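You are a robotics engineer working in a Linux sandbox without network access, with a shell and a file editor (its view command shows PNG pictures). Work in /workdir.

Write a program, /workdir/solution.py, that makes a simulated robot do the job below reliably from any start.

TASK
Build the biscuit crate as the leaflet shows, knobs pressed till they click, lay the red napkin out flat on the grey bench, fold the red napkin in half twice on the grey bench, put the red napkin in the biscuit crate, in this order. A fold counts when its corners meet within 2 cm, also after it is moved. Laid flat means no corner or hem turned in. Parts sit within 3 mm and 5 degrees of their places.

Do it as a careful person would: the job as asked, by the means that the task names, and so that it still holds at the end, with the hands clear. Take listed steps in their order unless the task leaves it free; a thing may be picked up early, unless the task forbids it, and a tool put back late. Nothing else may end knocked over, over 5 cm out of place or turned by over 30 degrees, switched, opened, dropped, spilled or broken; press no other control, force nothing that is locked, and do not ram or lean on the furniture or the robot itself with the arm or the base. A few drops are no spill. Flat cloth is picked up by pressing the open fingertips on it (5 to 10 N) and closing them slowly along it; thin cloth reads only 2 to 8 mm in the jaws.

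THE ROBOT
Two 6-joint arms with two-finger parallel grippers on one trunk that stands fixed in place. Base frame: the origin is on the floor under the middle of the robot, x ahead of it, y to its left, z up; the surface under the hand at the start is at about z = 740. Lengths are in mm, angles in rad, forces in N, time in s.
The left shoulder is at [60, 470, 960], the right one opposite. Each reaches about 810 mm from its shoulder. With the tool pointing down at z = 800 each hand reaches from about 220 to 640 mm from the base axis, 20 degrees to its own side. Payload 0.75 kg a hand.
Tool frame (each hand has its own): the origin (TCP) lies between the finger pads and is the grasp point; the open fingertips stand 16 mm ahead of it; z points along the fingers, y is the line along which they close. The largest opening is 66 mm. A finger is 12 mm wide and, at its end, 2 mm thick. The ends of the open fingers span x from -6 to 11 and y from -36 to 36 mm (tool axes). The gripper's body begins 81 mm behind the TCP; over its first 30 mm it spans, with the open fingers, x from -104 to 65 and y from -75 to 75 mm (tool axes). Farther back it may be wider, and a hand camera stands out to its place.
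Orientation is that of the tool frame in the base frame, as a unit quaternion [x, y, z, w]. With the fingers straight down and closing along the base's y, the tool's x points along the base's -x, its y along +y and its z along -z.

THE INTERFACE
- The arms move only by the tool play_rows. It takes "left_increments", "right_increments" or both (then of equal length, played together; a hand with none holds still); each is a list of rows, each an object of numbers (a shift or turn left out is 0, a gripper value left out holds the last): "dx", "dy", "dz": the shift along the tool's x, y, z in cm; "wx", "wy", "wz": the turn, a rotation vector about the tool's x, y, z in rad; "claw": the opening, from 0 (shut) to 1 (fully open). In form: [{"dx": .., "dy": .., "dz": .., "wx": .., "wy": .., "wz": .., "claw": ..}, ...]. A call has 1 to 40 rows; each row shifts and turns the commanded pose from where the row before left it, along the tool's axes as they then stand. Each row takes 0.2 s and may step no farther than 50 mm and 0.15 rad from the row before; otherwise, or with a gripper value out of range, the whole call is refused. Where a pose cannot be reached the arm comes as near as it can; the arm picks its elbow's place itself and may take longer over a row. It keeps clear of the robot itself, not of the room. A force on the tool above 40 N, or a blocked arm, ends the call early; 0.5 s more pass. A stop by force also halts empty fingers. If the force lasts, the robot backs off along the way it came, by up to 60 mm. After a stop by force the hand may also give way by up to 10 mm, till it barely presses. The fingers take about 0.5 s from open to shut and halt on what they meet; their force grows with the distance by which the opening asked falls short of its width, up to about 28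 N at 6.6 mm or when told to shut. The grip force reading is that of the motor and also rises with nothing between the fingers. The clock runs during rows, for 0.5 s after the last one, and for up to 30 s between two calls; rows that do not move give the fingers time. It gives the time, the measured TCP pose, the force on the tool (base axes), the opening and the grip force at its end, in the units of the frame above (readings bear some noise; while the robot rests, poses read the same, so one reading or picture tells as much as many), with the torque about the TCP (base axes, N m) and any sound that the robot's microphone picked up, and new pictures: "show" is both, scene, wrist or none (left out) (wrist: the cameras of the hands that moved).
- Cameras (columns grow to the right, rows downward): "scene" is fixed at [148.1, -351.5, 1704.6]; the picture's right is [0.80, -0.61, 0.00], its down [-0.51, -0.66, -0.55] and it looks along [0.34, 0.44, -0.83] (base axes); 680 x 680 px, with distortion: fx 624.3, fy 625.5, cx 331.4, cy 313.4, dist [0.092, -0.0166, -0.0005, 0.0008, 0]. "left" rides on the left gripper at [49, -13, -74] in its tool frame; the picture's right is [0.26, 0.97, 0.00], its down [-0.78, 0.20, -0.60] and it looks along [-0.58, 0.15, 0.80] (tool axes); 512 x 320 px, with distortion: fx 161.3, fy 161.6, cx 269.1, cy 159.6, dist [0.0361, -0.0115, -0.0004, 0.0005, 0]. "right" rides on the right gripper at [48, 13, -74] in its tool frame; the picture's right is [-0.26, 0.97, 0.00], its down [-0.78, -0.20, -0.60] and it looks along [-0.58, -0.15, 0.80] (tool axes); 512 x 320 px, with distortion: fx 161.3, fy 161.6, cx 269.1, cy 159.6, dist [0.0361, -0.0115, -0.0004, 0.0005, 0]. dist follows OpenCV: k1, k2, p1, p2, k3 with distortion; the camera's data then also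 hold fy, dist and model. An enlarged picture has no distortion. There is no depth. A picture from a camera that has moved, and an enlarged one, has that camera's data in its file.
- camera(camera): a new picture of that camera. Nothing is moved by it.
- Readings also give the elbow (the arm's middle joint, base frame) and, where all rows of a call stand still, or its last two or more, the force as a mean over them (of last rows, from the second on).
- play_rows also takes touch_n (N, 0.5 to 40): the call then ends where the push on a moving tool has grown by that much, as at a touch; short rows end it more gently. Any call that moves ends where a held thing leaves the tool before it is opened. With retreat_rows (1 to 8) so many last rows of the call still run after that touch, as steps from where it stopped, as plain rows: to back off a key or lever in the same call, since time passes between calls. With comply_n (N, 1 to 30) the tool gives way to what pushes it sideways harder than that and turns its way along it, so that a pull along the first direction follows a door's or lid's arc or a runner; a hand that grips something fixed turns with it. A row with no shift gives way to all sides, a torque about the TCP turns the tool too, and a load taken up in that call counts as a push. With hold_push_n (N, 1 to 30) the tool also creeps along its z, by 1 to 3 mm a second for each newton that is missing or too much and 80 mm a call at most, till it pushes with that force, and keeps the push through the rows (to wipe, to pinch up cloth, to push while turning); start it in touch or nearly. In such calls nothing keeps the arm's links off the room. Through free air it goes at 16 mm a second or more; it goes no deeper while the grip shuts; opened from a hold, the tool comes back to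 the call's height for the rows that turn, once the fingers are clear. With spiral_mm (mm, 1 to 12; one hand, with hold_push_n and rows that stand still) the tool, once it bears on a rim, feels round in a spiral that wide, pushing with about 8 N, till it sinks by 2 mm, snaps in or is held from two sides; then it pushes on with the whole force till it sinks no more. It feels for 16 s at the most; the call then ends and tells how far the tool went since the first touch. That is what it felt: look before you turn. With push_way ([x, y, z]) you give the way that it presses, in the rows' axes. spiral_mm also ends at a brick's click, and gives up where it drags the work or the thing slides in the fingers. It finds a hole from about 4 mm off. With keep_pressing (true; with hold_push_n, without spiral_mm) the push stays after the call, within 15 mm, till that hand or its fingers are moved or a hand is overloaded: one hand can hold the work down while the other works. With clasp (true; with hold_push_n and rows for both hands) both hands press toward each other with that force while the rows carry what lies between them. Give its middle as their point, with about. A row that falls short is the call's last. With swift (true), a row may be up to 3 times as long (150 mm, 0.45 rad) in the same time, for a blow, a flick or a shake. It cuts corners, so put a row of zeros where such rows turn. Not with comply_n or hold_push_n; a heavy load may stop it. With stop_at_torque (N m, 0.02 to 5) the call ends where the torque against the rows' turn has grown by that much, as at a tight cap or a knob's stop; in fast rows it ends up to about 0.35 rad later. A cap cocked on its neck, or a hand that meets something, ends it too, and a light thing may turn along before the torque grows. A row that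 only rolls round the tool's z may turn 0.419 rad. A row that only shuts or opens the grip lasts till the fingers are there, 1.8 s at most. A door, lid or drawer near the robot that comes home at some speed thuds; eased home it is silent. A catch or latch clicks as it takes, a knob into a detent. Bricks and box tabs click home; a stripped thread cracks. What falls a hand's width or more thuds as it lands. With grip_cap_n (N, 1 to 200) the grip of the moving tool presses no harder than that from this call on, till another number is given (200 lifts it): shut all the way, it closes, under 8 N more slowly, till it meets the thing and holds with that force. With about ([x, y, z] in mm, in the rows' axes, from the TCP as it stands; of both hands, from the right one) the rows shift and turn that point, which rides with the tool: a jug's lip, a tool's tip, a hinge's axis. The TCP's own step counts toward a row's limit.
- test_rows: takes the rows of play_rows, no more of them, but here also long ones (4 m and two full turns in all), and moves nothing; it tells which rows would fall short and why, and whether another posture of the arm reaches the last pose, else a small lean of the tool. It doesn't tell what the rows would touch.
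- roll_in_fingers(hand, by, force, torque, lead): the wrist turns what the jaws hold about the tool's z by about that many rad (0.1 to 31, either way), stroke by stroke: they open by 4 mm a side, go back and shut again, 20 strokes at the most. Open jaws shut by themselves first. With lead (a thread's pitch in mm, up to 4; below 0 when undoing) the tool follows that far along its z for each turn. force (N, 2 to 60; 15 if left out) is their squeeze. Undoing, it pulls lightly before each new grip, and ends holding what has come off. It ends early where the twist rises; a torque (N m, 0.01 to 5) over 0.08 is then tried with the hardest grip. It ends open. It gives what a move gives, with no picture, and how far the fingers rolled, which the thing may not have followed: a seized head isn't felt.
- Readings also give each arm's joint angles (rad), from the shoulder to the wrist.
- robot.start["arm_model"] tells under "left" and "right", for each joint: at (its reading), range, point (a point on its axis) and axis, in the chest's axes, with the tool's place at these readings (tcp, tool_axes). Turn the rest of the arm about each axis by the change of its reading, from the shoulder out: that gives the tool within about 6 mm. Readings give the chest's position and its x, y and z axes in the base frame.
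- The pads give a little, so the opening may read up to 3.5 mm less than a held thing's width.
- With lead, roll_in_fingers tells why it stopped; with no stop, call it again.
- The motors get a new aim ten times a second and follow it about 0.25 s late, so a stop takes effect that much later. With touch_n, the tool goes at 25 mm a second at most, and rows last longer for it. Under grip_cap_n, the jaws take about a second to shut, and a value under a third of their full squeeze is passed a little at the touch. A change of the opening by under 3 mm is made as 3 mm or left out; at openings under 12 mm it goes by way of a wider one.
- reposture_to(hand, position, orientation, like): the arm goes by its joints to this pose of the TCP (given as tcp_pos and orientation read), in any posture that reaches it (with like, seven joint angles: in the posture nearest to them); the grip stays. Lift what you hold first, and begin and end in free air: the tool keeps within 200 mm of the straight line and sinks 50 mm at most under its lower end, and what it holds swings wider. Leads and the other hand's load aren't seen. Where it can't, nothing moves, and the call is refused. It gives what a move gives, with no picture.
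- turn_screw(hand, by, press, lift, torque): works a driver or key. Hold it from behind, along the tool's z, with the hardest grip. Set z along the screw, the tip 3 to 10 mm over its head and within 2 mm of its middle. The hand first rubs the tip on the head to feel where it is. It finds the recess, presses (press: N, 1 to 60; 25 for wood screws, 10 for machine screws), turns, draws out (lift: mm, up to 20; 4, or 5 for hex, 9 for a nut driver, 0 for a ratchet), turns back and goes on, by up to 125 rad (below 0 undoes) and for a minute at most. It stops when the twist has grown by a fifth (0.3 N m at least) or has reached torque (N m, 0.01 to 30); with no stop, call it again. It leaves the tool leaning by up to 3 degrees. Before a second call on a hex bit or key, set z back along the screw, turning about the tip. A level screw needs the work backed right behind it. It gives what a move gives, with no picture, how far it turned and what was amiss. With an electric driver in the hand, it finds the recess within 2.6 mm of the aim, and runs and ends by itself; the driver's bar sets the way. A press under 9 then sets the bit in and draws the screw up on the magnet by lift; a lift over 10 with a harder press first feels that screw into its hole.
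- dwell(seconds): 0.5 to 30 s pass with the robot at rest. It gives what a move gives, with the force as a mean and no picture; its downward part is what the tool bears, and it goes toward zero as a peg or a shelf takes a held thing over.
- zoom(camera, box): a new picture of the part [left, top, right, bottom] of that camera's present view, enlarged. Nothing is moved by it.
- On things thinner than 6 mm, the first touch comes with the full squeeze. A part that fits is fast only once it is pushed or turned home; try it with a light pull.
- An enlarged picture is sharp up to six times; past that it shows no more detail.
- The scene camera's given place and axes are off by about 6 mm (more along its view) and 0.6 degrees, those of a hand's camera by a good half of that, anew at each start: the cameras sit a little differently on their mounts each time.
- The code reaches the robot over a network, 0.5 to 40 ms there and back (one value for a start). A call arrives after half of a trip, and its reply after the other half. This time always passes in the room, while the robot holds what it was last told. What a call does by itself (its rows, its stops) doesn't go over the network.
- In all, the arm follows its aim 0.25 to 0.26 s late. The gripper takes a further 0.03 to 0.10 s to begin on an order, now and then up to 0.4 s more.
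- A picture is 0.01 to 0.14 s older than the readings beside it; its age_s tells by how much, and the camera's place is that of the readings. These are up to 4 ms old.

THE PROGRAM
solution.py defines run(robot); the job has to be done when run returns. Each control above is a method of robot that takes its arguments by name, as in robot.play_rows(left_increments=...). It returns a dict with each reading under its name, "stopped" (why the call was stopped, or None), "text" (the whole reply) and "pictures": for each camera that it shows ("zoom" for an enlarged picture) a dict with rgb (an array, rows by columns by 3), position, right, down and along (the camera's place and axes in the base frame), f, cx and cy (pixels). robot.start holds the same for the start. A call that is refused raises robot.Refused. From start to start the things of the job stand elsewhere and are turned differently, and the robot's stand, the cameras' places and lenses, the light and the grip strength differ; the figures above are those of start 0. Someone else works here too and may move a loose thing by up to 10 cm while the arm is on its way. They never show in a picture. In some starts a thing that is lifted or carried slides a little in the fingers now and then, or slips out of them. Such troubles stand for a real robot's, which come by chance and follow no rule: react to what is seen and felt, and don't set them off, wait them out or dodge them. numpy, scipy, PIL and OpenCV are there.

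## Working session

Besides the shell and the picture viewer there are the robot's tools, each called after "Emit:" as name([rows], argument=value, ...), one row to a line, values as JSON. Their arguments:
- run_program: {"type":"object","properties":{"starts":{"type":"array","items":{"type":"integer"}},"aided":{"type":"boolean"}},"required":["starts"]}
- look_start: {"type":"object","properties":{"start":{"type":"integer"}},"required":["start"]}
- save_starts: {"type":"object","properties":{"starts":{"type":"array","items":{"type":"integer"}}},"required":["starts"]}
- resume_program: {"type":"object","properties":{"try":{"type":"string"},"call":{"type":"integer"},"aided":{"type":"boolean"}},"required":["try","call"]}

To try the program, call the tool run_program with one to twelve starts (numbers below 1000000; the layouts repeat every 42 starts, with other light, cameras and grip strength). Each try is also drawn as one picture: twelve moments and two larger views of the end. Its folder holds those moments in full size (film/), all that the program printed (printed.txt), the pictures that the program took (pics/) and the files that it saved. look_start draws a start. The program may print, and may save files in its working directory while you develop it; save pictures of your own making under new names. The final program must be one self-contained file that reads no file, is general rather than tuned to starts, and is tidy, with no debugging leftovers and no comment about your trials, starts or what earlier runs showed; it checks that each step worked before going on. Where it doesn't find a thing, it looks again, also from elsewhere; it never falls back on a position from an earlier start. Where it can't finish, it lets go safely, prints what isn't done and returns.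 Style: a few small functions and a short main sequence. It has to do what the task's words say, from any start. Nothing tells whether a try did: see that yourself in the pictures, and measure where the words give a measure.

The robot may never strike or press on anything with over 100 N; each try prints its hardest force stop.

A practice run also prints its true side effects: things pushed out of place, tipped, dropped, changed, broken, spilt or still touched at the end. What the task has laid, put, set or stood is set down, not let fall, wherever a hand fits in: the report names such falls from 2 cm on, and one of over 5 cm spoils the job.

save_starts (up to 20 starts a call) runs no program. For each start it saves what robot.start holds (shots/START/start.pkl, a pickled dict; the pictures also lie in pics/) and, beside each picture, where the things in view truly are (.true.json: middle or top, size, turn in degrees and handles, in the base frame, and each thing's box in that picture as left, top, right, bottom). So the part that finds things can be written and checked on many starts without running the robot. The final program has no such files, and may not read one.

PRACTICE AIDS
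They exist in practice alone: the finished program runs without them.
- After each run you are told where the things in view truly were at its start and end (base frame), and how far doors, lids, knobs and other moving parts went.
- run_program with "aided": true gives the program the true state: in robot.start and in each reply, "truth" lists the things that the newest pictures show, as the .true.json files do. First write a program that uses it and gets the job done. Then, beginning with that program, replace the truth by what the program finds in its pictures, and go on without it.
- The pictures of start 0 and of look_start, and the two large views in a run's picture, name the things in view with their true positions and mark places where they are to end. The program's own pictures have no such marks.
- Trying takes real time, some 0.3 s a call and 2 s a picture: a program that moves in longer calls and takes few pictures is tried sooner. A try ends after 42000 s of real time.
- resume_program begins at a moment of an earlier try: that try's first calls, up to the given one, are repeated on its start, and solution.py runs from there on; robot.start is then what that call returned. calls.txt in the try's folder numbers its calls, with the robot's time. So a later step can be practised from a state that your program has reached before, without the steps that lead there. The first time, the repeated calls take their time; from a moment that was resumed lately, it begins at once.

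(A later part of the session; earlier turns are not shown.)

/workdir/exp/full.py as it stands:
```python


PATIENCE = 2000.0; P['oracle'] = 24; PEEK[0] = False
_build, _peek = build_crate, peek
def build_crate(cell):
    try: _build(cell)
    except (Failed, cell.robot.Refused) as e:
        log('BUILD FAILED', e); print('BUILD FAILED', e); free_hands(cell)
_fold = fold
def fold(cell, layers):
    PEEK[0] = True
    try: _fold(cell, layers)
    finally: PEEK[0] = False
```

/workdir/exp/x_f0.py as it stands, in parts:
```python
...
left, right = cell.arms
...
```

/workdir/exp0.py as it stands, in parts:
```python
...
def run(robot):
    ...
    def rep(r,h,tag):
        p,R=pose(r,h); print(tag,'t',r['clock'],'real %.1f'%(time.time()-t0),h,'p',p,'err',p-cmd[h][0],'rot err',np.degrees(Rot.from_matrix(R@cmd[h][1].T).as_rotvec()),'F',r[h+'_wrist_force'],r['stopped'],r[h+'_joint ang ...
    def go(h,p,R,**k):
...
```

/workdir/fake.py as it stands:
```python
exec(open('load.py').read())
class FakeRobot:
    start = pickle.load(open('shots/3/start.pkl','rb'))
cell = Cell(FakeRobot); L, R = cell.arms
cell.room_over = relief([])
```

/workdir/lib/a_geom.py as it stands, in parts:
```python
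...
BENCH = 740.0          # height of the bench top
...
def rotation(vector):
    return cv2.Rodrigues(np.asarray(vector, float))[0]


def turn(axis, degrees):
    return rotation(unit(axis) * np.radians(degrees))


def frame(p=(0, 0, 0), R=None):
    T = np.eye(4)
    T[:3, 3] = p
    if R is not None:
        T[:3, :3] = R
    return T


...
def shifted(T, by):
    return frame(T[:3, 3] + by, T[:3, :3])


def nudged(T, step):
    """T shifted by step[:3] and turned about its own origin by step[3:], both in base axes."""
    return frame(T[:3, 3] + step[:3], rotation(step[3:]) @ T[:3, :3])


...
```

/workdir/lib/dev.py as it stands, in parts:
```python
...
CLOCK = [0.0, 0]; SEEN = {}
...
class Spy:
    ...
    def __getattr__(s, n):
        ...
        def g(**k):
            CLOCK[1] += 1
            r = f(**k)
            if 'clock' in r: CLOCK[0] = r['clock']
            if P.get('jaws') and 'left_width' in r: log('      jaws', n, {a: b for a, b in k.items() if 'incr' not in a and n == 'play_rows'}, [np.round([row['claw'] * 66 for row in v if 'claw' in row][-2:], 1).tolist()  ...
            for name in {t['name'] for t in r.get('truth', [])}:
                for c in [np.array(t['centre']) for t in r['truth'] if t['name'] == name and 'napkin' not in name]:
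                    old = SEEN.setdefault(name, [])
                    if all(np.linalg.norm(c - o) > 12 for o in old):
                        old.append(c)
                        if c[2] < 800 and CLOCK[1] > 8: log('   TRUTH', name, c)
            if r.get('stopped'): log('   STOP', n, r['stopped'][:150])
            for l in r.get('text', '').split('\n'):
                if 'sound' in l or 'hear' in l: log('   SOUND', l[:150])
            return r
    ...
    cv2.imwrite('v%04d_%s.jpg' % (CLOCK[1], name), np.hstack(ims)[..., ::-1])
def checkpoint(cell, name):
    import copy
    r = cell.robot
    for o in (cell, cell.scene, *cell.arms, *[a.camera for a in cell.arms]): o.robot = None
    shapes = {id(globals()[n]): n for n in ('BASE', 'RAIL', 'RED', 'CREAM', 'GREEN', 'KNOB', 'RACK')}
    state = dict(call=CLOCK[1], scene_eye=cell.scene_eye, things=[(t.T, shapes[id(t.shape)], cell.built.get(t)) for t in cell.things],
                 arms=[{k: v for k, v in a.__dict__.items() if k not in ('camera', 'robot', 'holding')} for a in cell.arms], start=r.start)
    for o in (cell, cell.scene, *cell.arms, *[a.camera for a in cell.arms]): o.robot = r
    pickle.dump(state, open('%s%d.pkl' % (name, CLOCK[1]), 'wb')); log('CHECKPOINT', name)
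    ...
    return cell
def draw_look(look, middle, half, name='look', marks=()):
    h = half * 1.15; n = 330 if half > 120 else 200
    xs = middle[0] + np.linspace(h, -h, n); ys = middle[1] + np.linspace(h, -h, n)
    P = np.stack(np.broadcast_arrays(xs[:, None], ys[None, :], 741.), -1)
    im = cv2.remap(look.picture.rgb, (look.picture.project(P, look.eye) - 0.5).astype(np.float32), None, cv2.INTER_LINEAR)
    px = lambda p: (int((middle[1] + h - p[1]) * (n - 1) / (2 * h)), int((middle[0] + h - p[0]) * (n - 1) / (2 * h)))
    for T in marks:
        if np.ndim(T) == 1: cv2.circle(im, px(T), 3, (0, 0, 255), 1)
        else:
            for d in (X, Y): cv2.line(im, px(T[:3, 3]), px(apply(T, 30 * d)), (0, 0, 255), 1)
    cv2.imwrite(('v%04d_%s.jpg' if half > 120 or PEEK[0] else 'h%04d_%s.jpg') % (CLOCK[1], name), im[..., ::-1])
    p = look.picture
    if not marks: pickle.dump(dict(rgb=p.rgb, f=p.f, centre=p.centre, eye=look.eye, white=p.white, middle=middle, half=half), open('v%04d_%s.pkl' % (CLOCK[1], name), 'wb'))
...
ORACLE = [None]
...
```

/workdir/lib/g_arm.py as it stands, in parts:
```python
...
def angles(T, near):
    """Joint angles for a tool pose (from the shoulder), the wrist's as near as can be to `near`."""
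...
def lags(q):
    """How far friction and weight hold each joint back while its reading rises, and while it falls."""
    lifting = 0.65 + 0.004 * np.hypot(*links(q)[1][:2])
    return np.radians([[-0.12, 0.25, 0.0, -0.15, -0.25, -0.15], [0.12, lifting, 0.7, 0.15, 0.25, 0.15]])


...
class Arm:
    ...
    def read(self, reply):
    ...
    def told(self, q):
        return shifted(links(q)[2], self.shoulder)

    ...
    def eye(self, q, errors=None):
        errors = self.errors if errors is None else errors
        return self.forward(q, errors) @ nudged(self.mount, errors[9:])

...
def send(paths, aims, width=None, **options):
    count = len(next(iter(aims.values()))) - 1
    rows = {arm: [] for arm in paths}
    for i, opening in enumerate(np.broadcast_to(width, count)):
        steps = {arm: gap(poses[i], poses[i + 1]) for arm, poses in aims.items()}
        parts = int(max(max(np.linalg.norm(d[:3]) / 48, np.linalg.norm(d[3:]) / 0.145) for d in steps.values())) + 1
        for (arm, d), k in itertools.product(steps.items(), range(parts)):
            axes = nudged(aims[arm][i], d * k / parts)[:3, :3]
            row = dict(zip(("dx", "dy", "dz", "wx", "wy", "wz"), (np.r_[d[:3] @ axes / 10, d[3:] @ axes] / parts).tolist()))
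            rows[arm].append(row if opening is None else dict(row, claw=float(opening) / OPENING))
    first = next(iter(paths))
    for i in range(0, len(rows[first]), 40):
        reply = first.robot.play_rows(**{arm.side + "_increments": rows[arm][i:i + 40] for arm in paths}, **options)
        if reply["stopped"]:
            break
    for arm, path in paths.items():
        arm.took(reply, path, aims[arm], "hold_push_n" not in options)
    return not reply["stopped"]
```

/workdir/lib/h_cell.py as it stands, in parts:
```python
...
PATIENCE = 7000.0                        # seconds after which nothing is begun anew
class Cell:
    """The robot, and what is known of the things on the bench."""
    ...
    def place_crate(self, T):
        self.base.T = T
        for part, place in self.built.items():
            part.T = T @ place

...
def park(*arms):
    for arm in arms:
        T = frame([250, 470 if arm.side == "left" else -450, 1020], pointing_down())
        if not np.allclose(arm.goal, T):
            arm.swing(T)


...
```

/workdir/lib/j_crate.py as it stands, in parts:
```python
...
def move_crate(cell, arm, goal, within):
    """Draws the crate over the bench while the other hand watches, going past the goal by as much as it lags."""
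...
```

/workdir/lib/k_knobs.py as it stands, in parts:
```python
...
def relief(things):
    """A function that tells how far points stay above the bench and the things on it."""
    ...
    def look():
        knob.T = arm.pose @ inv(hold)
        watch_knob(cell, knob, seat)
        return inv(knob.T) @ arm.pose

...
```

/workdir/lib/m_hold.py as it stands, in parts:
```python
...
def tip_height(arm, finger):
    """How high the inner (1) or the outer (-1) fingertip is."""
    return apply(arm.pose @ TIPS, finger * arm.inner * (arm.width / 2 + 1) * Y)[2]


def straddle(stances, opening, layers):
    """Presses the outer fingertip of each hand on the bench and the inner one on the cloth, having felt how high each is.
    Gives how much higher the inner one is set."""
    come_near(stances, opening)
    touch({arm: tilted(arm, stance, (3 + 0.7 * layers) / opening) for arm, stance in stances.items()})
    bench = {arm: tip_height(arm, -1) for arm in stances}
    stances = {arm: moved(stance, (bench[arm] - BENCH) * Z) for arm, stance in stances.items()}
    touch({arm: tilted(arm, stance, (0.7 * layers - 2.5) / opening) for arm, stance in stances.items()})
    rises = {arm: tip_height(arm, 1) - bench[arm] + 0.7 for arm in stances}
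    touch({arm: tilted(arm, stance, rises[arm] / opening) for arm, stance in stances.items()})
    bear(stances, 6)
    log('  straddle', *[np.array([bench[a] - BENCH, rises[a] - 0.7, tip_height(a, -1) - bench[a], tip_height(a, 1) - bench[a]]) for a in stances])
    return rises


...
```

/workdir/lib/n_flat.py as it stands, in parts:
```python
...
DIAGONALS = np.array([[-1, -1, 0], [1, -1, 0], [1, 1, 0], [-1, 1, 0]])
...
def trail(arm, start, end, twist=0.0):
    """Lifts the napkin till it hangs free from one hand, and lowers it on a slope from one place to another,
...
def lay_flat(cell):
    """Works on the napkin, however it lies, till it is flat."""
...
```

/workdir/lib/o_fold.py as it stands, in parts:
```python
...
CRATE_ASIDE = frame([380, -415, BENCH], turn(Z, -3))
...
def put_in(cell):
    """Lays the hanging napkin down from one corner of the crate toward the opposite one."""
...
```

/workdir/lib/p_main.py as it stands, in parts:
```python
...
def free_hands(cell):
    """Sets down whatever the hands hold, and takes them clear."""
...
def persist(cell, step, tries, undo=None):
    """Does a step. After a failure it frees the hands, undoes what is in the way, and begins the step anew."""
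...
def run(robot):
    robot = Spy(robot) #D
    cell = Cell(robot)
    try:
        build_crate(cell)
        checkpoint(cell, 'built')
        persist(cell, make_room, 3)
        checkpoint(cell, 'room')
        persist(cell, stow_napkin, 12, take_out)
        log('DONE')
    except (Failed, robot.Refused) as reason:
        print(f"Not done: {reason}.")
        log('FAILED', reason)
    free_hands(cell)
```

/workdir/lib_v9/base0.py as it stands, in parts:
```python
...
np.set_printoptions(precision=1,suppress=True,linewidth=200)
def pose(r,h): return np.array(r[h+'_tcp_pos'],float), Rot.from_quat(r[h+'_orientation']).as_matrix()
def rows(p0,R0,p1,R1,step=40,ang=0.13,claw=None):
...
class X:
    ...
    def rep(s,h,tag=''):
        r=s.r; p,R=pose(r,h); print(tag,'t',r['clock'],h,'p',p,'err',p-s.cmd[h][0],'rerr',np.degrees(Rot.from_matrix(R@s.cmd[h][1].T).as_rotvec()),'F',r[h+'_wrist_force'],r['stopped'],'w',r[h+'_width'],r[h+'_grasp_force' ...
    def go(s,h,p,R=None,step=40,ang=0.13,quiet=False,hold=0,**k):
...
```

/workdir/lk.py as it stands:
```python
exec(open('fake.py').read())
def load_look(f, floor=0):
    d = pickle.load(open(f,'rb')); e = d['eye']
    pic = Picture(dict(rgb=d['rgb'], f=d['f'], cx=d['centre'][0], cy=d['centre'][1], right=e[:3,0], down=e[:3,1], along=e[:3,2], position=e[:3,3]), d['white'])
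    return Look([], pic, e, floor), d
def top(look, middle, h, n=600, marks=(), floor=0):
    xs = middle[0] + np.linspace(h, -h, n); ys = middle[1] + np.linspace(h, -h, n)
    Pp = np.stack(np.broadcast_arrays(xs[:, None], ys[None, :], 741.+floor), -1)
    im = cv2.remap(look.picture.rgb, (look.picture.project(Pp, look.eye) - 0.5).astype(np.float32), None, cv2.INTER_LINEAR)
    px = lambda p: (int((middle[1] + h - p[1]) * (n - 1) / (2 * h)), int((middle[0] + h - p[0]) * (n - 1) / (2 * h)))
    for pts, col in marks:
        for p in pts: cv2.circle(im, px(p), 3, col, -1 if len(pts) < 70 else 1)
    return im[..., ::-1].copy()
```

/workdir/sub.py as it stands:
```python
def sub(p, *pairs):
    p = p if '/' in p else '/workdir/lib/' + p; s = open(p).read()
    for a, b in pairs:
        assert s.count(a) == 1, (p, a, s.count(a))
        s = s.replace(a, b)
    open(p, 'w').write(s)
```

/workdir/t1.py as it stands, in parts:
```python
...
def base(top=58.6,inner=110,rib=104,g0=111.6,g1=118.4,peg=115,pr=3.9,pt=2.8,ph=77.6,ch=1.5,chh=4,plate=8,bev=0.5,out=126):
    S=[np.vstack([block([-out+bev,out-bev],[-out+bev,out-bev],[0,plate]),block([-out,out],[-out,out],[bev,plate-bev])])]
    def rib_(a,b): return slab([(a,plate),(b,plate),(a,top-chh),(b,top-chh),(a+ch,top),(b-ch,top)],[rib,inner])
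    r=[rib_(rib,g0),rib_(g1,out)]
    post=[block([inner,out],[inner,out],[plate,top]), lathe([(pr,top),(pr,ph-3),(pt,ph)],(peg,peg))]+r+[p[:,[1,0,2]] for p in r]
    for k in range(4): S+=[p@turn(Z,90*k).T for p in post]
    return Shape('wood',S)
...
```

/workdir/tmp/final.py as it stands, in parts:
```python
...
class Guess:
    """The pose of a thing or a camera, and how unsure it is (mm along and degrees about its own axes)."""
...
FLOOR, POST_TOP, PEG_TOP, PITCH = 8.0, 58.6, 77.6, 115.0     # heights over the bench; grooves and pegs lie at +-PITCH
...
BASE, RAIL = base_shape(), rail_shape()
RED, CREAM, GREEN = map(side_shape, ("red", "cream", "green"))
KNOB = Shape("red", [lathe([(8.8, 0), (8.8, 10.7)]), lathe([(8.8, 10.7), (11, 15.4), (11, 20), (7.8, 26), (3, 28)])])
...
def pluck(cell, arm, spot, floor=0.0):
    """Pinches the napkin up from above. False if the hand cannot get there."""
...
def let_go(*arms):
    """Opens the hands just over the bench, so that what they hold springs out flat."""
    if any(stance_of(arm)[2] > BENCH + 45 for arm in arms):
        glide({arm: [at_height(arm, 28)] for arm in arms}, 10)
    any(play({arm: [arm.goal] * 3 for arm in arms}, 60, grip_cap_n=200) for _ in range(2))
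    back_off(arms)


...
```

```bash
cd /workdir && cat > mock.py <<'E'
exec(open('lk.py').read())
P={}; ORACLE=[None]; CLOCK=[0,0]
for _n in ('draw','draw_look','rep','nap','gaps','peek','snap','checkpoint'): globals()[_n]=lambda *a,**k:None
deg=lambda g: np.r_[g[:3], np.degrees(g[3:])]
class Mock:
    class Refused(Exception): pass
    def __init__(s, n=3):
        s.start=pickle.load(open(f'shots/{n}/start.pkl','rb')); s.t=0.0; s.w={'left':66.,'right':66.}
    def bind(s, cell): s.cell=cell; s.T={a.side:a.aim.copy() for a in cell.arms}
    def reply(s):
        r=dict(stopped=None,text='',clock=s.t)
        for a in s.cell.arms:
            T=s.T[a.side]; q=angles(shifted(T,-a.shoulder),a.q)+lags(a.q).mean(0); T=a.told(q)
            r.update({a.side+'_tcp_pos':T[:3,3],a.side+'_orientation':Rotation.from_matrix(T[:3,:3]).as_quat(),a.side+'_joint angles':np.insert(q*a.signs,2,0),a.side+'_width':s.w[a.side],a.side+'_grasp_force':1.5,a.side+'_wrist_force':[0,0,0]})
        return r
    def play_rows(s,**k):
        for side in s.T:
            for row in k.get(side+'_increments',[]):
                s.T[side]=s.T[side]@frame(10*np.array([row['dx'],row['dy'],row['dz']]),rotation([row['wx'],row['wy'],row['wz']]))
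                assert 0<=row.get('claw',0)<=1
                s.w[side]=row.get('claw',s.w[side]/66)*66
        s.t+=0.5+0.2*max(len(v) for a,v in k.items() if 'incr' in a); return s.reply()
    def reposture_to(s,hand,position,orientation,like): s.T[hand]=frame(position,Rotation.from_quat(orientation).as_matrix()); s.t+=2; return s.reply()
    def dwell(s,seconds): s.t+=seconds; return s.reply()
def fresh(n=3):
    r=Mock(n); c=Cell(r); r.bind(c); c.base=Guess(CRATE_ASIDE,BASE); c.things=[c.base]
    for sh,x,y in ((CREAM,1,0),(RED,-1,0),(GREEN,0,1),(GREEN,0,-1),(RAIL,0,1),(RAIL,0,-1)):
        t=Guess(np.eye(4),sh); c.things.append(t); c.built[t]=frame([x*PITCH,y*PITCH,POST_TOP if sh is RAIL else FLOOR],turn(Z,90*x))
    for x in (-PITCH,PITCH):
        for y in (-PITCH,PITCH): t=Guess(np.eye(4),KNOB); c.things.append(t); c.built[t]=frame([x,y,POST_TOP+8])
    c.place_crate(CRATE_ASIDE); c.room_over=relief(c.things); park(*c.arms); return c
E
cat > tmp/t.py <<'E'
exec(open('mock.py').read())
import traceback, collections, random
log=lambda *a:None
files=sorted(glob.glob('runs/087_start*/v*look.pkl')); random.seed(1)
class Same:
    def edge(s,p,i): return p
    def trued(s,p): return p
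def look_with(cell, arm, middle, half, floor=0.0):
    if half in (60,200): return Same()
    l=load_look(random.choice(files))[0]; l.whole=True; return l
res=collections.Counter(); PATIENCE=500
t0=time.time()
while time.time()-t0<300:
    c=fresh()
    try: lay_flat(c); res['flat']+=1
    except Failed as e:
        res[str(e)[:60]+' '+'>'.join(f.name for f in traceback.extract_tb(e.__traceback__)[1:4])]+=1
    free_hands(c)
for k,v in res.items(): print(v,k)
E
python3 tmp/t.py; cat > tmp/t2.py <<'E'
exec(open('mock.py').read())
class Same:
    def edge(s,p,i): return p
    def trued(s,p): return p
def find_crate(c): pass
for dx,dy,yaw in ((0,0,0),(16,16,10),(-16,-16,-10),(16,-16,10)):
    c=fresh(); c.place_crate(frame([398,72,BENCH],turn(Z,-3)))
    move_crate(c,c.right,nudged(CRATE_ASIDE,np.r_[dx,dy,0,0,0,np.radians(yaw)]),16); c.room_over=relief(c.things)
    look_with=lambda cell,arm,m,half,floor=0:Same()
    laid_corners=lambda cell,l: np.array([[470,0,741.]])+82*DIAGONALS
    n=[0]
    def laid_corners(cell,l):
        n[0]+=1; return np.array([[540,15,741.] if n[0]==1 else [410,-33,741.]])+82*DIAGONALS
    neat=lambda l,k:True
    put_in(c); print('put in ok', c.robot.t, c.right.goal[:3,3])
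    print(pluck(c,c.right,c.base.T[:3,3]+[30,30,0],FLOOR+2)); trail(c.right,(320,150),(500,-150)); let_go(c.right); free_hands(c)
E
python3 tmp/t2.py 2>&1 | grep -v "plan\|edges\|straddle\|SCOOP"
```

```text
2 the left arm cannot reach [530. 129. 729.] lay_flat>shake_out>take_hem
1 the left arm cannot reach [401.  38. 728.] lay_flat>shake_out>take_hem
2 the left arm cannot reach [476. 103. 738.] lay_flat>shake_out>take_best
2 the left arm cannot reach [519. 186. 729.] lay_flat>shake_out>take_best
3 flat
1 the right arm cannot reach [448. -73. 738.] lay_flat>shake_out>next_corner
1 the right arm cannot reach [465. -31. 730.] lay_flat>shake_out>take_best
1 the left arm cannot reach [ 290. -111.  741.] lay_flat>shake_out>next_corner
1 the right arm cannot reach [ 626. -462.  728.] lay_flat>shake_out>take_best
1 the right arm cannot reach [ 597. -260.  729.] lay_flat>shake_out>take_best
2 the right arm cannot reach [ 604. -248.  730.] lay_flat>shake_out>take_best
1 the left arm cannot reach [563. 133. 734.] lay_flat>shake_out>take_hem
1 the right arm cannot reach [ 604. -258.  729.] lay_flat>shake_out>take_best
1 the right arm cannot reach [433. -43. 729.] lay_flat>shake_out>take_best
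1 the left arm cannot reach [372.  32. 729.] lay_flat>shake_out>take_best
1 the left arm cannot reach [390. -82. 738.] lay_flat>shake_out>next_corner
1 the right arm cannot reach [ 597. -262.  730.] lay_flat>shake_out>take_best
1 the right arm cannot reach [ 709. -387.  738.] lay_flat>shake_out>take_best
1 the left arm cannot reach [391.  35. 729.] lay_flat>shake_out>next_corner
1 the left arm cannot reach [423. -15. 734.] lay_flat>shake_out>take_best
1 the right arm cannot reach [465. -32. 729.] lay_flat>shake_out>take_best
1 the right arm cannot reach [357. -21. 729.] lay_flat>shake_out>take_best
1 the right arm cannot reach [368. -13. 728.] lay_flat>shake_out>take_best
1 the right arm cannot reach [460. -35. 732.] lay_flat>shake_out>take_best
1 the right arm cannot reach [ 643. -483.  755.] lay_flat>shake_out>take_best
1 the left arm cannot reach [512.  70. 734.] lay_flat>shake_out>take_best
1 the right arm cannot reach [ 578. -159.  732.] lay_flat>shake_out>take_best
1 the left arm cannot reach [464.  70. 728.] lay_flat>shake_out>take_best
1 the left arm cannot reach [455. -57. 734.] lay_flat>shake_out>next_corner
1 the left arm cannot reach [571. 137. 734.] lay_flat>shake_out>take_hem
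1 the left arm cannot reach [435.  65. 728.] lay_flat>shake_out>take_best
1 the left arm cannot reach [445.  47. 728.] lay_flat>shake_out>take_best
1 the left arm cannot reach [339. -10. 730.] lay_flat>shake_out>take_best
1 the left arm cannot reach [ 435. -102.  742.] lay_flat>shake_out>next_corner
1 the right arm cannot reach [ 573. -430.  731.] lay_flat>shake_out>take_best
1 the left arm cannot reach [ 308. -142.  742.] lay_flat>shake_out>next_corner
1 the left arm cannot reach [508. 145. 738.] lay_flat>shake_out>next_corner
1 the left arm cannot reach [ 307. -151.  730.] lay_flat>shake_out>next_corner
1 the right arm cannot reach [ 460. -123.  730.] lay_flat>shake_out>take_best
1 the left arm cannot reach [387. -81. 738.] lay_flat>shake_out>next_corner
1 the left arm cannot reach [387.  34. 729.] lay_flat>shake_out>next_corner
move [ -18. -487.    0.]
move [ -18. -487.    0.]
move [ -18. -487.    0.]
move [ -18. -487.    0.]
move [ -18. -487.    0.]
Traceback (most recent call last):
  File "/workdir/tmp/t2.py", line 8, in <module>
    move_crate(c,c.right,nudged(CRATE_ASIDE,np.r_[dx,dy,0,0,0,np.radians(yaw)]),16); c.room_over=relief(c.things)
    ~~~~~~~~~~^^^^^^^^^^^^^^^^^^^^^^^^^^^^^^^^^^^^^^^^^^^^^^^^^^^^^^^^^^^^^^^^^^^^^
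  File "/workdir/lib/j_crate.py", line 115, in move_crate
    raise Failed("the crate does not come to where it is needed")
Failed: the crate does not come to where it is needed
```

```bash
cd /workdir && sed -i "s/s.w\[side\]=row.get('claw',s.w\[side\]\/66)\*66/s.w[side]=row.get('claw',s.w[side]\/66)*66 or 5/" mock.py && sed -i 's/<300/<20/; s/__traceback__)\[1:4\]/__traceback__)[3:]/' tmp/t.py && python3 tmp/t.py | head -5; python3 tmp/t2.py 2>&1 | grep -v "plan\|edges\|straddle\|SCOOP"
```

```text
1 the left arm cannot reach [530. 129. 729.] take_hem>scoop>gather>play>aims
1 the left arm cannot reach [401.  38. 728.] take_hem>scoop>gather>play>aims
1 the left arm cannot reach [476. 103. 738.] take_best>scoop>straddle>touch>glide>play>aims
1 the left arm cannot reach [519. 186. 729.] take_best>scoop>gather>play>aims
move [ -18. -487.    0.]
  dragged [ 1.14 -0.07  0.  ] [0. 0. 0.]
move [ 1.14 -0.07  0.  ]
put in ok 98.5 [ 405.43 -410.28  949.24]
  PLUCKED 2.00 1.50
True
move [  -2. -471.   10.]
  dragged [ 1.46 -0.03  0.  ] [0. 0. 0.]
move [ 1.46 -0.03  0.  ]
put in ok 98.10000000000001 [ 420.9  -393.32  949.24]
  PLUCKED 2.00 1.50
True
move [ -34. -503.  -10.]
  dragged [ 0.84 -0.08  0.  ] [0. 0. 0.]
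move [ 0.84 -0.08  0.  ]
put in ok 98.9 [ 389.9  -427.42  949.24]
  PLUCKED 2.00 1.50
True
move [  -2. -503.   10.]
  dragged [ 1.68 -0.22  0.  ] [0. 0. 0.]
move [ 1.68 -0.22  0.  ]
put in ok 99.10000000000001 [ 421.09 -427.58  949.24]
  PLUCKED 2.00 1.50
True
```

```bash
cd /workdir && python3 - <<'E'
from sub import sub
sub('lib/m_hold.py', ("rises = {arm: tip_height(arm, 1) - bench[arm] + 0.7 for arm in stances}", "rises = {arm: np.clip(tip_height(arm, 1) - bench[arm] + 0.7, 0, 7) for arm in stances}"))
sub('lib/p_main.py', ("persist(cell, stow_napkin, 12, take_out)", "persist(cell, stow_napkin, 30, take_out)"))
E
sed -i 's/<20/<100/' tmp/t.py; python3 tmp/t.py | head; ./mk.sh exp/full.py
```

```text
2 flat
2 the napkin is not laid flat 
1 the left arm cannot reach [395. -95. 727.] next_corner><genexpr>>take_best>scoop>gather>play>aims
```

Emit:
run_program(starts=[0,2,5,9,11,13,17,20,27,31,35,40], aided=true)

```text
start 0: the program crashed; ended at 3 s after 1 calls; force stops 0; side effects: none; picture: runs/092_start0/film.png
truly, at the start (base frame, mm): crate base middle [485.0, 131.0, 779.0], turned -85.0 degrees; green fir side middle [483.0, 437.0, 773.0], turned 2.0 degrees; red star side middle [484.0, 402.0, 773.0], turned 2.0 degrees; cream arched side middle [485.0, 367.0, 784.0], turned 2.0 degrees; green fir side middle [486.0, 333.0, 773.0], turned 2.0 degrees; handle rail middle [481.0, 518.0, 781.0], turned 2.0 degrees; handle rail middle [482.0, 475.0, 781.0], turned 2.0 degrees; red corner knob middle [265.0, 328.0, 751.0], turned 56.0 degrees; red corner knob middle [301.0, 440.0, 759.0], turned 31.0 degrees; red corner knob middle [288.0, 263.0, 751.0], turned -155.0 degrees; red corner knob middle [348.0, 335.0, 759.0],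 turned -107.0 degrees; red napkin middle [483.0, -229.0, 757.0], its own corners [[441.0, -255.0, 740.0], [388.0, -229.0, 757.0], [434.0, -199.0, 771.0], [572.0, -304.0, 741.0]], 25% lying open; grey bench top [645.0, 30.0, 740.0], turned 90.0 degrees; biscuit crate top [485.0, 131.0, 749.0], turned -85.0 degrees; crate parts board middle [459.0, 422.0, 750.0], turned -88.0 degrees
truly, at the end (base frame, mm): crate base middle [485.0, 131.0, 779.0], turned -85.0 degrees; green fir side middle [483.0, 437.0, 773.0], turned 2.0 degrees; red star side middle [484.0, 402.0, 773.0], turned 2.0 degrees; cream arched side middle [485.0, 367.0, 784.0], turned 2.0 degrees; green fir side middle [486.0, 333.0, 773.0], turned 2.0 degrees; handle rail middle [481.0, 518.0, 781.0], turned 2.0 degrees; handle rail middle [482.0, 475.0, 781.0], turned 2.0 degrees; red corner knob middle [265.0, 328.0, 751.0], turned 56.0 degrees; red corner knob middle [301.0, 440.0, 759.0], turned 31.0 degrees; red corner knob middle [288.0, 263.0, 751.0], turned -155.0 degrees; red corner knob middle [348.0, 335.0, 759.0], turned -107.0 degrees; red napkin middle [483.0, -229.0, 757.0], its own corners [[441.0, -255.0, 740.0], [388.0, -229.0, 757.0], [434.0, -199.0, 771.0], [572.0, -304.0, 741.0]], 25% lying open; grey bench top [645.0, 30.0, 740.0], turned 90.0 degrees; biscuit crate top [485.0, 131.0, 749.0], turned -85.0 degrees; crate parts board middle [459.0, 422.0, 750.0], turned -88.0 degrees
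Traceback (most recent call last):
  File "solution.py", line 2214, in run
    build_crate(cell)
    ~~~~~~~~~~~^^^^^^
  File "solution.py", line 2344, in build_crate
    try: _build(cell)
         ~~~~~~^^^^^^
  File "solution.py", line 2182, in build_crate
    parts = survey(cell)
  File "solution.py", line 795, in survey
    clear_view(cell, (450, 90))
    ~~~~~~~~~~^^^^^^^^^^^^^^^^^
  File "solution.py", line 758, in clear_view
    park(*cell.arms)
    ~~~~^^^^^^^^^^^^
  File "solution.py", line 746, in park
    arm.swing(T)
    ~~~~~~~~~^^^
  File "solution.py", line 642, in swing
    self.reposture(*(coming or (T, q)))
    ~~~~~~~~~~~~~~^^^^^^^^^^^^^^^^^^^^^
  File "solution.py", line 651, in reposture
    self.took(self.robot.reposture_to(
              ~~~~~~~~~~~~~~~~~~~~~~~^
  File "solution.py", line 2242, in g
    for c in [np.array(t['centre']) for t in r['truth'] if t['name'] == name and 'napkin' not in name]:
                       ~^^^^^^^^^^
KeyError: 'centre'

start 2: the program crashed; ended at 2 s after 1 calls; force stops 0; side effects: none; picture: runs/092_start2/film.png
truly, at the start (base frame, mm): crate base middle [460.0, 90.0, 779.0], turned -100.0 degrees; green fir side middle [475.0, 405.0, 773.0], turned 0.0 degrees; red star side middle [475.0, 370.0, 773.0], turned 0.0 degrees; cream arched side middle [475.0, 335.0, 784.0], turned 0.0 degrees; green fir side middle [475.0, 300.0, 773.0], turned 0.0 degrees; handle rail middle [475.0, 486.0, 781.0], turned 0.0 degrees; handle rail middle [475.0, 443.0, 781.0], turned 0.0 degrees; red corner knob middle [286.0, 512.0, 751.0], turned 104.0 degrees; red corner knob middle [305.0, 384.0, 759.0], turned 51.0 degrees; red corner knob middle [274.0, 318.0, 751.0], turned -160.0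 degrees; red corner knob middle [280.0, 243.0, 751.0], turned -152.0 degrees; red napkin middle [483.0, -229.0, 757.0], its own corners [[442.0, -255.0, 740.0], [388.0, -229.0, 757.0], [435.0, -199.0, 771.0], [572.0, -304.0, 741.0]], 25% lying open; grey bench top [645.0, 30.0, 740.0], turned 90.0 degrees; biscuit crate top [460.0, 90.0, 749.0], turned -100.0 degrees; crate parts board middle [450.0, 390.0, 750.0], turned -90.0 degrees
truly, at the end (base frame, mm): crate base middle [460.0, 90.0, 779.0], turned -100.0 degrees; green fir side middle [475.0, 405.0, 773.0], turned 0.0 degrees; red star side middle [475.0, 370.0, 773.0], turned 0.0 degrees; cream arched side middle [475.0, 335.0, 784.0], turned 0.0 degrees; green fir side middle [475.0, 300.0, 773.0], turned 0.0 degrees; handle rail middle [475.0, 486.0, 781.0], turned 0.0 degrees; handle rail middle [475.0, 443.0, 781.0], turned 0.0 degrees; red corner knob middle [286.0, 512.0, 751.0], turned 104.0 degrees; red corner knob middle [305.0, 384.0, 759.0], turned 51.0 degrees; red corner knob middle [274.0, 318.0, 751.0], turned -160.0 degrees; red corner knob middle [280.0, 243.0, 751.0], turned -152.0 degrees; red napkin middle [483.0, -229.0, 757.0], its own corners [[442.0, -255.0, 740.0], [388.0, -229.0, 757.0], [435.0, -199.0, 771.0], [572.0, -304.0, 741.0]], 25% lying open; grey bench top [645.0, 30.0, 740.0], turned 90.0 degrees; biscuit crate top [460.0, 90.0, 749.0], turned -100.0 degrees; crate parts board middle [450.0, 390.0, 750.0], turned -90.0 degrees
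Traceback (most recent call last):
  File "solution.py", line 2214, in run
    build_crate(cell)
    ~~~~~~~~~~~^^^^^^
  File "solution.py", line 2344, in build_crate
    try: _build(cell)
         ~~~~~~^^^^^^
  File "solution.py", line 2182, in build_crate
    parts = survey(cell)
  File "solution.py", line 795, in survey
    clear_view(cell, (450, 90))
    ~~~~~~~~~~^^^^^^^^^^^^^^^^^
  File "solution.py", line 758, in clear_view
    park(*cell.arms)
    ~~~~^^^^^^^^^^^^
  File "solution.py", line 746, in park
    arm.swing(T)
    ~~~~~~~~~^^^
  File "solution.py", line 642, in swing
    self.reposture(*(coming or (T, q)))
    ~~~~~~~~~~~~~~^^^^^^^^^^^^^^^^^^^^^
  File "solution.py", line 651, in reposture
    self.took(self.robot.reposture_to(
              ~~~~~~~~~~~~~~~~~~~~~~~^
  File "solution.py", line 2242, in g
    for c in [np.array(t['centre']) for t in r['truth'] if t['name'] == name and 'napkin' not in name]:
                       ~^^^^^^^^^^
KeyError: 'centre'

start 5: the program crashed; ended at 2 s after 1 calls; force stops 0; side effects: none; picture: runs/092_start5/film.png
truly, at the start (base frame, mm): crate base middle [435.0, 98.0, 779.0], turned -83.0 degrees; green fir side middle [469.0, 404.0, 773.0], turned 3.0 degrees; red star side middle [471.0, 369.0, 773.0], turned 3.0 degrees; cream arched side middle [473.0, 334.0, 784.0], turned 3.0 degrees; green fir side middle [475.0, 299.0, 773.0], turned 3.0 degrees; handle rail middle [465.0, 485.0, 781.0], turned 3.0 degrees; handle rail middle [467.0, 442.0, 781.0], turned 3.0 degrees; red corner knob middle [309.0, 509.0, 751.0], turned 95.0 degrees; red corner knob middle [305.0, 441.0, 759.0], turned -124.0 degrees; red corner knob middle [259.0, 345.0, 751.0], turned 161.0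 degrees; red corner knob middle [330.0, 303.0, 759.0], turned -12.0 degrees; red napkin middle [483.0, -229.0, 757.0], its own corners [[441.0, -255.0, 740.0], [388.0, -229.0, 757.0], [434.0, -199.0, 771.0], [572.0, -304.0, 741.0]], 25% lying open; grey bench top [645.0, 30.0, 740.0], turned 90.0 degrees; biscuit crate top [435.0, 98.0, 749.0], turned -83.0 degrees; crate parts board middle [445.0, 387.0, 750.0], turned -87.0 degrees; biscuit crate leaflet middle [765.0, 154.0, 873.0], turned -85.0 degrees
truly, at the end (base frame, mm): crate base middle [435.0, 98.0, 779.0], turned -83.0 degrees; green fir side middle [469.0, 404.0, 773.0], turned 3.0 degrees; red star side middle [471.0, 369.0, 773.0], turned 3.0 degrees; cream arched side middle [473.0, 334.0, 784.0], turned 3.0 degrees; green fir side middle [475.0, 299.0, 773.0], turned 3.0 degrees; handle rail middle [465.0, 485.0, 781.0], turned 3.0 degrees; handle rail middle [467.0, 442.0, 781.0], turned 3.0 degrees; red corner knob middle [309.0, 509.0, 751.0], turned 95.0 degrees; red corner knob middle [305.0, 441.0, 759.0], turned -124.0 degrees; red corner knob middle [259.0, 345.0, 751.0], turned 161.0 degrees; red corner knob middle [330.0, 303.0, 759.0], turned -12.0 degrees; red napkin middle [483.0, -229.0, 757.0], its own corners [[441.0, -255.0, 740.0], [388.0, -229.0, 757.0], [434.0, -199.0, 771.0], [572.0, -304.0, 741.0]], 25% lying open; grey bench top [645.0, 30.0, 740.0], turned 90.0 degrees; biscuit crate top [435.0, 98.0, 749.0], turned -83.0 degrees; crate parts board middle [445.0, 387.0, 750.0], turned -87.0 degrees
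Traceback (most recent call last):
  File "solution.py", line 2214, in run
    build_crate(cell)
    ~~~~~~~~~~~^^^^^^
  File "solution.py", line 2344, in build_crate
    try: _build(cell)
         ~~~~~~^^^^^^
  File "solution.py", line 2182, in build_crate
    parts = survey(cell)
  File "solution.py", line 795, in survey
    clear_view(cell, (450, 90))
    ~~~~~~~~~~^^^^^^^^^^^^^^^^^
  File "solution.py", line 758, in clear_view
    park(*cell.arms)
    ~~~~^^^^^^^^^^^^
  File "solution.py", line 746, in park
    arm.swing(T)
    ~~~~~~~~~^^^
  File "solution.py", line 642, in swing
    self.reposture(*(coming or (T, q)))
    ~~~~~~~~~~~~~~^^^^^^^^^^^^^^^^^^^^^
  File "solution.py", line 651, in reposture
    self.took(self.robot.reposture_to(
              ~~~~~~~~~~~~~~~~~~~~~~~^
  File "solution.py", line 2242, in g
    for c in [np.array(t['centre']) for t in r['truth'] if t['name'] == name and 'napkin' not in name]:
                       ~^^^^^^^^^^
KeyError: 'centre'

start 9: the program crashed; ended at 3 s after 1 calls; force stops 0; side effects: none; picture: runs/092_start9/film.png
truly, at the start (base frame, mm): crate base middle [463.0, 80.0, 779.0], turned -98.0 degrees; green fir side middle [472.0, 407.0, 773.0], turned -3.0 degrees; red star side middle [471.0, 372.0, 773.0], turned -3.0 degrees; cream arched side middle [469.0, 337.0, 784.0], turned -3.0 degrees; green fir side middle [467.0, 303.0, 773.0], turned -3.0 degrees; handle rail middle [477.0, 488.0, 781.0], turned -3.0 degrees; handle rail middle [475.0, 445.0, 781.0], turned -3.0 degrees; red corner knob middle [268.0, 470.0, 751.0], turned -178.0 degrees; red corner knob middle [308.0, 428.0, 762.0], turned -93.0 degrees; red corner knob middle [290.0, 337.0, 759.0], turned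 -26.0 degrees; red corner knob middle [316.0, 277.0, 751.0], turned -80.0 degrees; red napkin middle [483.0, -229.0, 757.0], its own corners [[441.0, -255.0, 740.0], [388.0, -229.0, 757.0], [434.0, -199.0, 771.0], [572.0, -304.0, 741.0]], 25% lying open; grey bench top [645.0, 30.0, 740.0], turned 90.0 degrees; biscuit crate top [463.0, 80.0, 749.0], turned -98.0 degrees; crate parts board middle [447.0, 394.0, 750.0], turned -93.0 degrees
truly, at the end (base frame, mm): crate base middle [463.0, 80.0, 779.0], turned -98.0 degrees; green fir side middle [472.0, 407.0, 773.0], turned -3.0 degrees; red star side middle [471.0, 372.0, 773.0], turned -3.0 degrees; cream arched side middle [469.0, 337.0, 784.0], turned -3.0 degrees; green fir side middle [467.0, 303.0, 773.0], turned -3.0 degrees; handle rail middle [477.0, 488.0, 781.0], turned -3.0 degrees; handle rail middle [475.0, 445.0, 781.0], turned -3.0 degrees; red corner knob middle [268.0, 470.0, 751.0], turned -178.0 degrees; red corner knob middle [308.0, 428.0, 762.0], turned -93.0 degrees; red corner knob middle [290.0, 337.0, 759.0], turned -26.0 degrees; red corner knob middle [316.0, 277.0, 751.0], turned -80.0 degrees; red napkin middle [483.0, -229.0, 757.0], its own corners [[441.0, -255.0, 740.0], [388.0, -229.0, 757.0], [434.0, -199.0, 771.0], [572.0, -304.0, 741.0]], 25% lying open; grey bench top [645.0, 30.0, 740.0], turned 90.0 degrees; biscuit crate top [463.0, 80.0, 749.0], turned -98.0 degrees; crate parts board middle [447.0, 394.0, 750.0], turned -93.0 degrees
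Traceback (most recent call last):
  File "solution.py", line 2214, in run
    build_crate(cell)
    ~~~~~~~~~~~^^^^^^
  File "solution.py", line 2344, in build_crate
    try: _build(cell)
         ~~~~~~^^^^^^
  File "solution.py", line 2182, in build_crate
    parts = survey(cell)
  File "solution.py", line 795, in survey
    clear_view(cell, (450, 90))
    ~~~~~~~~~~^^^^^^^^^^^^^^^^^
  File "solution.py", line 758, in clear_view
    park(*cell.arms)
    ~~~~^^^^^^^^^^^^
  File "solution.py", line 746, in park
    arm.swing(T)
    ~~~~~~~~~^^^
  File "solution.py", line 642, in swing
    self.reposture(*(coming or (T, q)))
    ~~~~~~~~~~~~~~^^^^^^^^^^^^^^^^^^^^^
  File "solution.py", line 651, in reposture
    self.took(self.robot.reposture_to(
              ~~~~~~~~~~~~~~~~~~~~~~~^
  File "solution.py", line 2242, in g
    for c in [np.array(t['centre']) for t in r['truth'] if t['name'] == name and 'napkin' not in name]:
                       ~^^^^^^^^^^
KeyError: 'centre'

start 11: the program crashed; ended at 2 s after 1 calls; force stops 0; side effects: none; picture: runs/092_start11/film.png
truly, at the start (base frame, mm): crate base middle [474.0, 113.0, 779.0], turned -98.0 degrees; green fir side middle [488.0, 453.0, 773.0], turned 4.0 degrees; red star side middle [490.0, 418.0, 773.0], turned 4.0 degrees; cream arched side middle [492.0, 383.0, 784.0], turned 4.0 degrees; green fir side middle [495.0, 348.0, 773.0], turned 4.0 degrees; handle rail middle [482.0, 534.0, 781.0], turned 4.0 degrees; handle rail middle [485.0, 491.0, 781.0], turned 4.0 degrees; red corner knob middle [316.0, 535.0, 758.0], turned 38.0 degrees; red corner knob middle [283.0, 464.0, 751.0], turned 68.0 degrees; red corner knob middle [277.0, 413.0, 751.0], turned 69.0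 degrees; red corner knob middle [319.0, 327.0, 759.0], turned -81.0 degrees; red napkin middle [440.0, -150.0, 758.0], its own corners [[399.0, -193.0, 741.0], [344.0, -123.0, 755.0], [399.0, -32.0, 741.0], [522.0, -210.0, 742.0]], 30% lying open; grey bench top [645.0, 80.0, 740.0], turned 90.0 degrees; biscuit crate top [474.0, 113.0, 749.0], turned -98.0 degrees; crate parts board middle [464.0, 436.0, 750.0], turned -86.0 degrees
truly, at the end (base frame, mm): crate base middle [474.0, 113.0, 779.0], turned -98.0 degrees; green fir side middle [488.0, 453.0, 773.0], turned 4.0 degrees; red star side middle [490.0, 418.0, 773.0], turned 4.0 degrees; cream arched side middle [492.0, 383.0, 784.0], turned 4.0 degrees; green fir side middle [495.0, 348.0, 773.0], turned 4.0 degrees; handle rail middle [482.0, 534.0, 781.0], turned 4.0 degrees; handle rail middle [485.0, 491.0, 781.0], turned 4.0 degrees; red corner knob middle [316.0, 535.0, 758.0], turned 38.0 degrees; red corner knob middle [283.0, 464.0, 751.0], turned 68.0 degrees; red corner knob middle [277.0, 413.0, 751.0], turned 69.0 degrees; red corner knob middle [319.0, 327.0, 759.0], turned -81.0 degrees; red napkin middle [440.0, -150.0, 758.0], its own corners [[399.0, -193.0, 741.0], [344.0, -123.0, 755.0], [399.0, -32.0, 741.0], [522.0, -210.0, 742.0]], 30% lying open; grey bench top [645.0, 80.0, 740.0], turned 90.0 degrees; biscuit crate top [474.0, 113.0, 749.0], turned -98.0 degrees; crate parts board middle [464.0, 436.0, 750.0], turned -86.0 degrees
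Traceback (most recent call last):
  File "solution.py", line 2214, in run
    build_crate(cell)
    ~~~~~~~~~~~^^^^^^
  File "solution.py", line 2344, in build_crate
    try: _build(cell)
         ~~~~~~^^^^^^
  File "solution.py", line 2182, in build_crate
    parts = survey(cell)
  File "solution.py", line 795, in survey
    clear_view(cell, (450, 90))
    ~~~~~~~~~~^^^^^^^^^^^^^^^^^
  File "solution.py", line 758, in clear_view
    park(*cell.arms)
    ~~~~^^^^^^^^^^^^
  File "solution.py", line 746, in park
    arm.swing(T)
    ~~~~~~~~~^^^
  File "solution.py", line 642, in swing
    self.reposture(*(coming or (T, q)))
    ~~~~~~~~~~~~~~^^^^^^^^^^^^^^^^^^^^^
  File "solution.py", line 651, in reposture
    self.took(self.robot.reposture_to(
              ~~~~~~~~~~~~~~~~~~~~~~~^
  File "solution.py", line 2242, in g
    for c in [np.array(t['centre']) for t in r['truth'] if t['name'] == name and 'napkin' not in name]:
                       ~^^^^^^^^^^
KeyError: 'centre'

start 13: the program crashed; ended at 3 s after 1 calls; force stops 0; side effects: none; picture: runs/092_start13/film.png
truly, at the start (base frame, mm): crate base middle [464.0, 87.0, 779.0], turned -101.0 degrees; green fir side middle [499.0, 437.0, 773.0], turned 0.0 degrees; red star side middle [499.0, 402.0, 773.0], turned 0.0 degrees; cream arched side middle [499.0, 367.0, 784.0], turned 0.0 degrees; green fir side middle [500.0, 332.0, 773.0], turned 0.0 degrees; handle rail middle [499.0, 518.0, 781.0], turned 0.0 degrees; handle rail middle [499.0, 475.0, 781.0], turned 0.0 degrees; red corner knob middle [296.0, 506.0, 751.0], turned -63.0 degrees; red corner knob middle [282.0, 429.0, 751.0], turned -5.0 degrees; red corner knob middle [377.0, 285.0, 751.0], turned -68.0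 degrees; red corner knob middle [286.0, 331.0, 751.0], turned 159.0 degrees; red napkin middle [483.0, -229.0, 757.0], its own corners [[441.0, -255.0, 740.0], [388.0, -229.0, 757.0], [434.0, -199.0, 771.0], [572.0, -304.0, 741.0]], 25% lying open; grey bench top [645.0, 30.0, 740.0], turned 90.0 degrees; biscuit crate top [464.0, 87.0, 749.0], turned -101.0 degrees; crate parts board middle [474.0, 422.0, 750.0], turned -90.0 degrees
truly, at the end (base frame, mm): crate base middle [464.0, 87.0, 779.0], turned -101.0 degrees; green fir side middle [499.0, 437.0, 773.0], turned 0.0 degrees; red star side middle [499.0, 402.0, 773.0], turned 0.0 degrees; cream arched side middle [499.0, 367.0, 784.0], turned 0.0 degrees; green fir side middle [500.0, 332.0, 773.0], turned 0.0 degrees; handle rail middle [499.0, 518.0, 781.0], turned 0.0 degrees; handle rail middle [499.0, 475.0, 781.0], turned 0.0 degrees; red corner knob middle [296.0, 506.0, 751.0], turned -63.0 degrees; red corner knob middle [282.0, 429.0, 751.0], turned -5.0 degrees; red corner knob middle [377.0, 285.0, 751.0], turned -68.0 degrees; red corner knob middle [286.0, 331.0, 751.0], turned 159.0 degrees; red napkin middle [483.0, -229.0, 757.0], its own corners [[441.0, -255.0, 740.0], [388.0, -229.0, 757.0], [434.0, -199.0, 771.0], [572.0, -304.0, 741.0]], 25% lying open; grey bench top [645.0, 30.0, 740.0], turned 90.0 degrees; biscuit crate top [464.0, 87.0, 749.0], turned -101.0 degrees; crate parts board middle [474.0, 422.0, 750.0], turned -90.0 degrees
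Traceback (most recent call last):
  File "solution.py", line 2214, in run
    build_crate(cell)
    ~~~~~~~~~~~^^^^^^
  File "solution.py", line 2344, in build_crate
    try: _build(cell)
         ~~~~~~^^^^^^
  File "solution.py", line 2182, in build_crate
    parts = survey(cell)
  File "solution.py", line 795, in survey
    clear_view(cell, (450, 90))
    ~~~~~~~~~~^^^^^^^^^^^^^^^^^
  File "solution.py", line 758, in clear_view
    park(*cell.arms)
    ~~~~^^^^^^^^^^^^
  File "solution.py", line 746, in park
    arm.swing(T)
    ~~~~~~~~~^^^
  File "solution.py", line 642, in swing
    self.reposture(*(coming or (T, q)))
    ~~~~~~~~~~~~~~^^^^^^^^^^^^^^^^^^^^^
  File "solution.py", line 651, in reposture
    self.took(self.robot.reposture_to(
              ~~~~~~~~~~~~~~~~~~~~~~~^
  File "solution.py", line 2242, in g
    for c in [np.array(t['centre']) for t in r['truth'] if t['name'] == name and 'napkin' not in name]:
                       ~^^^^^^^^^^
KeyError: 'centre'

start 17: the program crashed; ended at 2 s after 1 calls; force stops 0; side effects: none; picture: runs/092_start17/film.png
truly, at the start (base frame, mm): crate base middle [476.0, 106.0, 779.0], turned -83.0 degrees; green fir side middle [475.0, 405.0, 773.0], turned 0.0 degrees; red star side middle [475.0, 370.0, 773.0], turned 0.0 degrees; cream arched side middle [475.0, 335.0, 784.0], turned 0.0 degrees; green fir side middle [475.0, 300.0, 773.0], turned 0.0 degrees; handle rail middle [475.0, 486.0, 781.0], turned 0.0 degrees; handle rail middle [475.0, 443.0, 781.0], turned 0.0 degrees; red corner knob middle [310.0, 324.0, 759.0], turned -47.0 degrees; red corner knob middle [304.0, 263.0, 751.0], turned -62.0 degrees; red corner knob middle [273.0, 356.0, 751.0], turned -155.0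 degrees; red corner knob middle [270.0, 420.0, 751.0], turned 171.0 degrees; red napkin middle [434.0, -215.0, 756.0], its own corners [[388.0, -244.0, 741.0], [343.0, -169.0, 750.0], [408.0, -83.0, 741.0], [542.0, -309.0, 741.0]], 35% lying open; grey bench top [645.0, 30.0, 740.0], turned 90.0 degrees; crate parts board middle [450.0, 390.0, 750.0], turned -90.0 degrees
truly, at the end (base frame, mm): crate base middle [476.0, 106.0, 779.0], turned -83.0 degrees; green fir side middle [475.0, 405.0, 773.0], turned 0.0 degrees; red star side middle [475.0, 370.0, 773.0], turned 0.0 degrees; cream arched side middle [475.0, 335.0, 784.0], turned 0.0 degrees; green fir side middle [475.0, 300.0, 773.0], turned 0.0 degrees; handle rail middle [475.0, 486.0, 781.0], turned 0.0 degrees; handle rail middle [475.0, 443.0, 781.0], turned 0.0 degrees; red corner knob middle [310.0, 324.0, 759.0], turned -47.0 degrees; red corner knob middle [304.0, 263.0, 751.0], turned -62.0 degrees; red corner knob middle [273.0, 356.0, 751.0], turned -155.0 degrees; red corner knob middle [270.0, 420.0, 751.0], turned 171.0 degrees; red napkin middle [434.0, -215.0, 756.0], its own corners [[388.0, -244.0, 741.0], [343.0, -169.0, 750.0], [408.0, -83.0, 741.0], [542.0, -309.0, 741.0]], 35% lying open; grey bench top [645.0, 30.0, 740.0], turned 90.0 degrees; crate parts board middle [450.0, 390.0, 750.0], turned -90.0 degrees
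Traceback (most recent call last):
  File "solution.py", line 2214, in run
    build_crate(cell)
    ~~~~~~~~~~~^^^^^^
  File "solution.py", line 2344, in build_crate
    try: _build(cell)
         ~~~~~~^^^^^^
  File "solution.py", line 2182, in build_crate
    parts = survey(cell)
  File "solution.py", line 795, in survey
    clear_view(cell, (450, 90))
    ~~~~~~~~~~^^^^^^^^^^^^^^^^^
  File "solution.py", line 758, in clear_view
    park(*cell.arms)
    ~~~~^^^^^^^^^^^^
  File "solution.py", line 746, in park
    arm.swing(T)
    ~~~~~~~~~^^^
  File "solution.py", line 642, in swing
    self.reposture(*(coming or (T, q)))
    ~~~~~~~~~~~~~~^^^^^^^^^^^^^^^^^^^^^
  File "solution.py", line 651, in reposture
    self.took(self.robot.reposture_to(
              ~~~~~~~~~~~~~~~~~~~~~~~^
  File "solution.py", line 2242, in g
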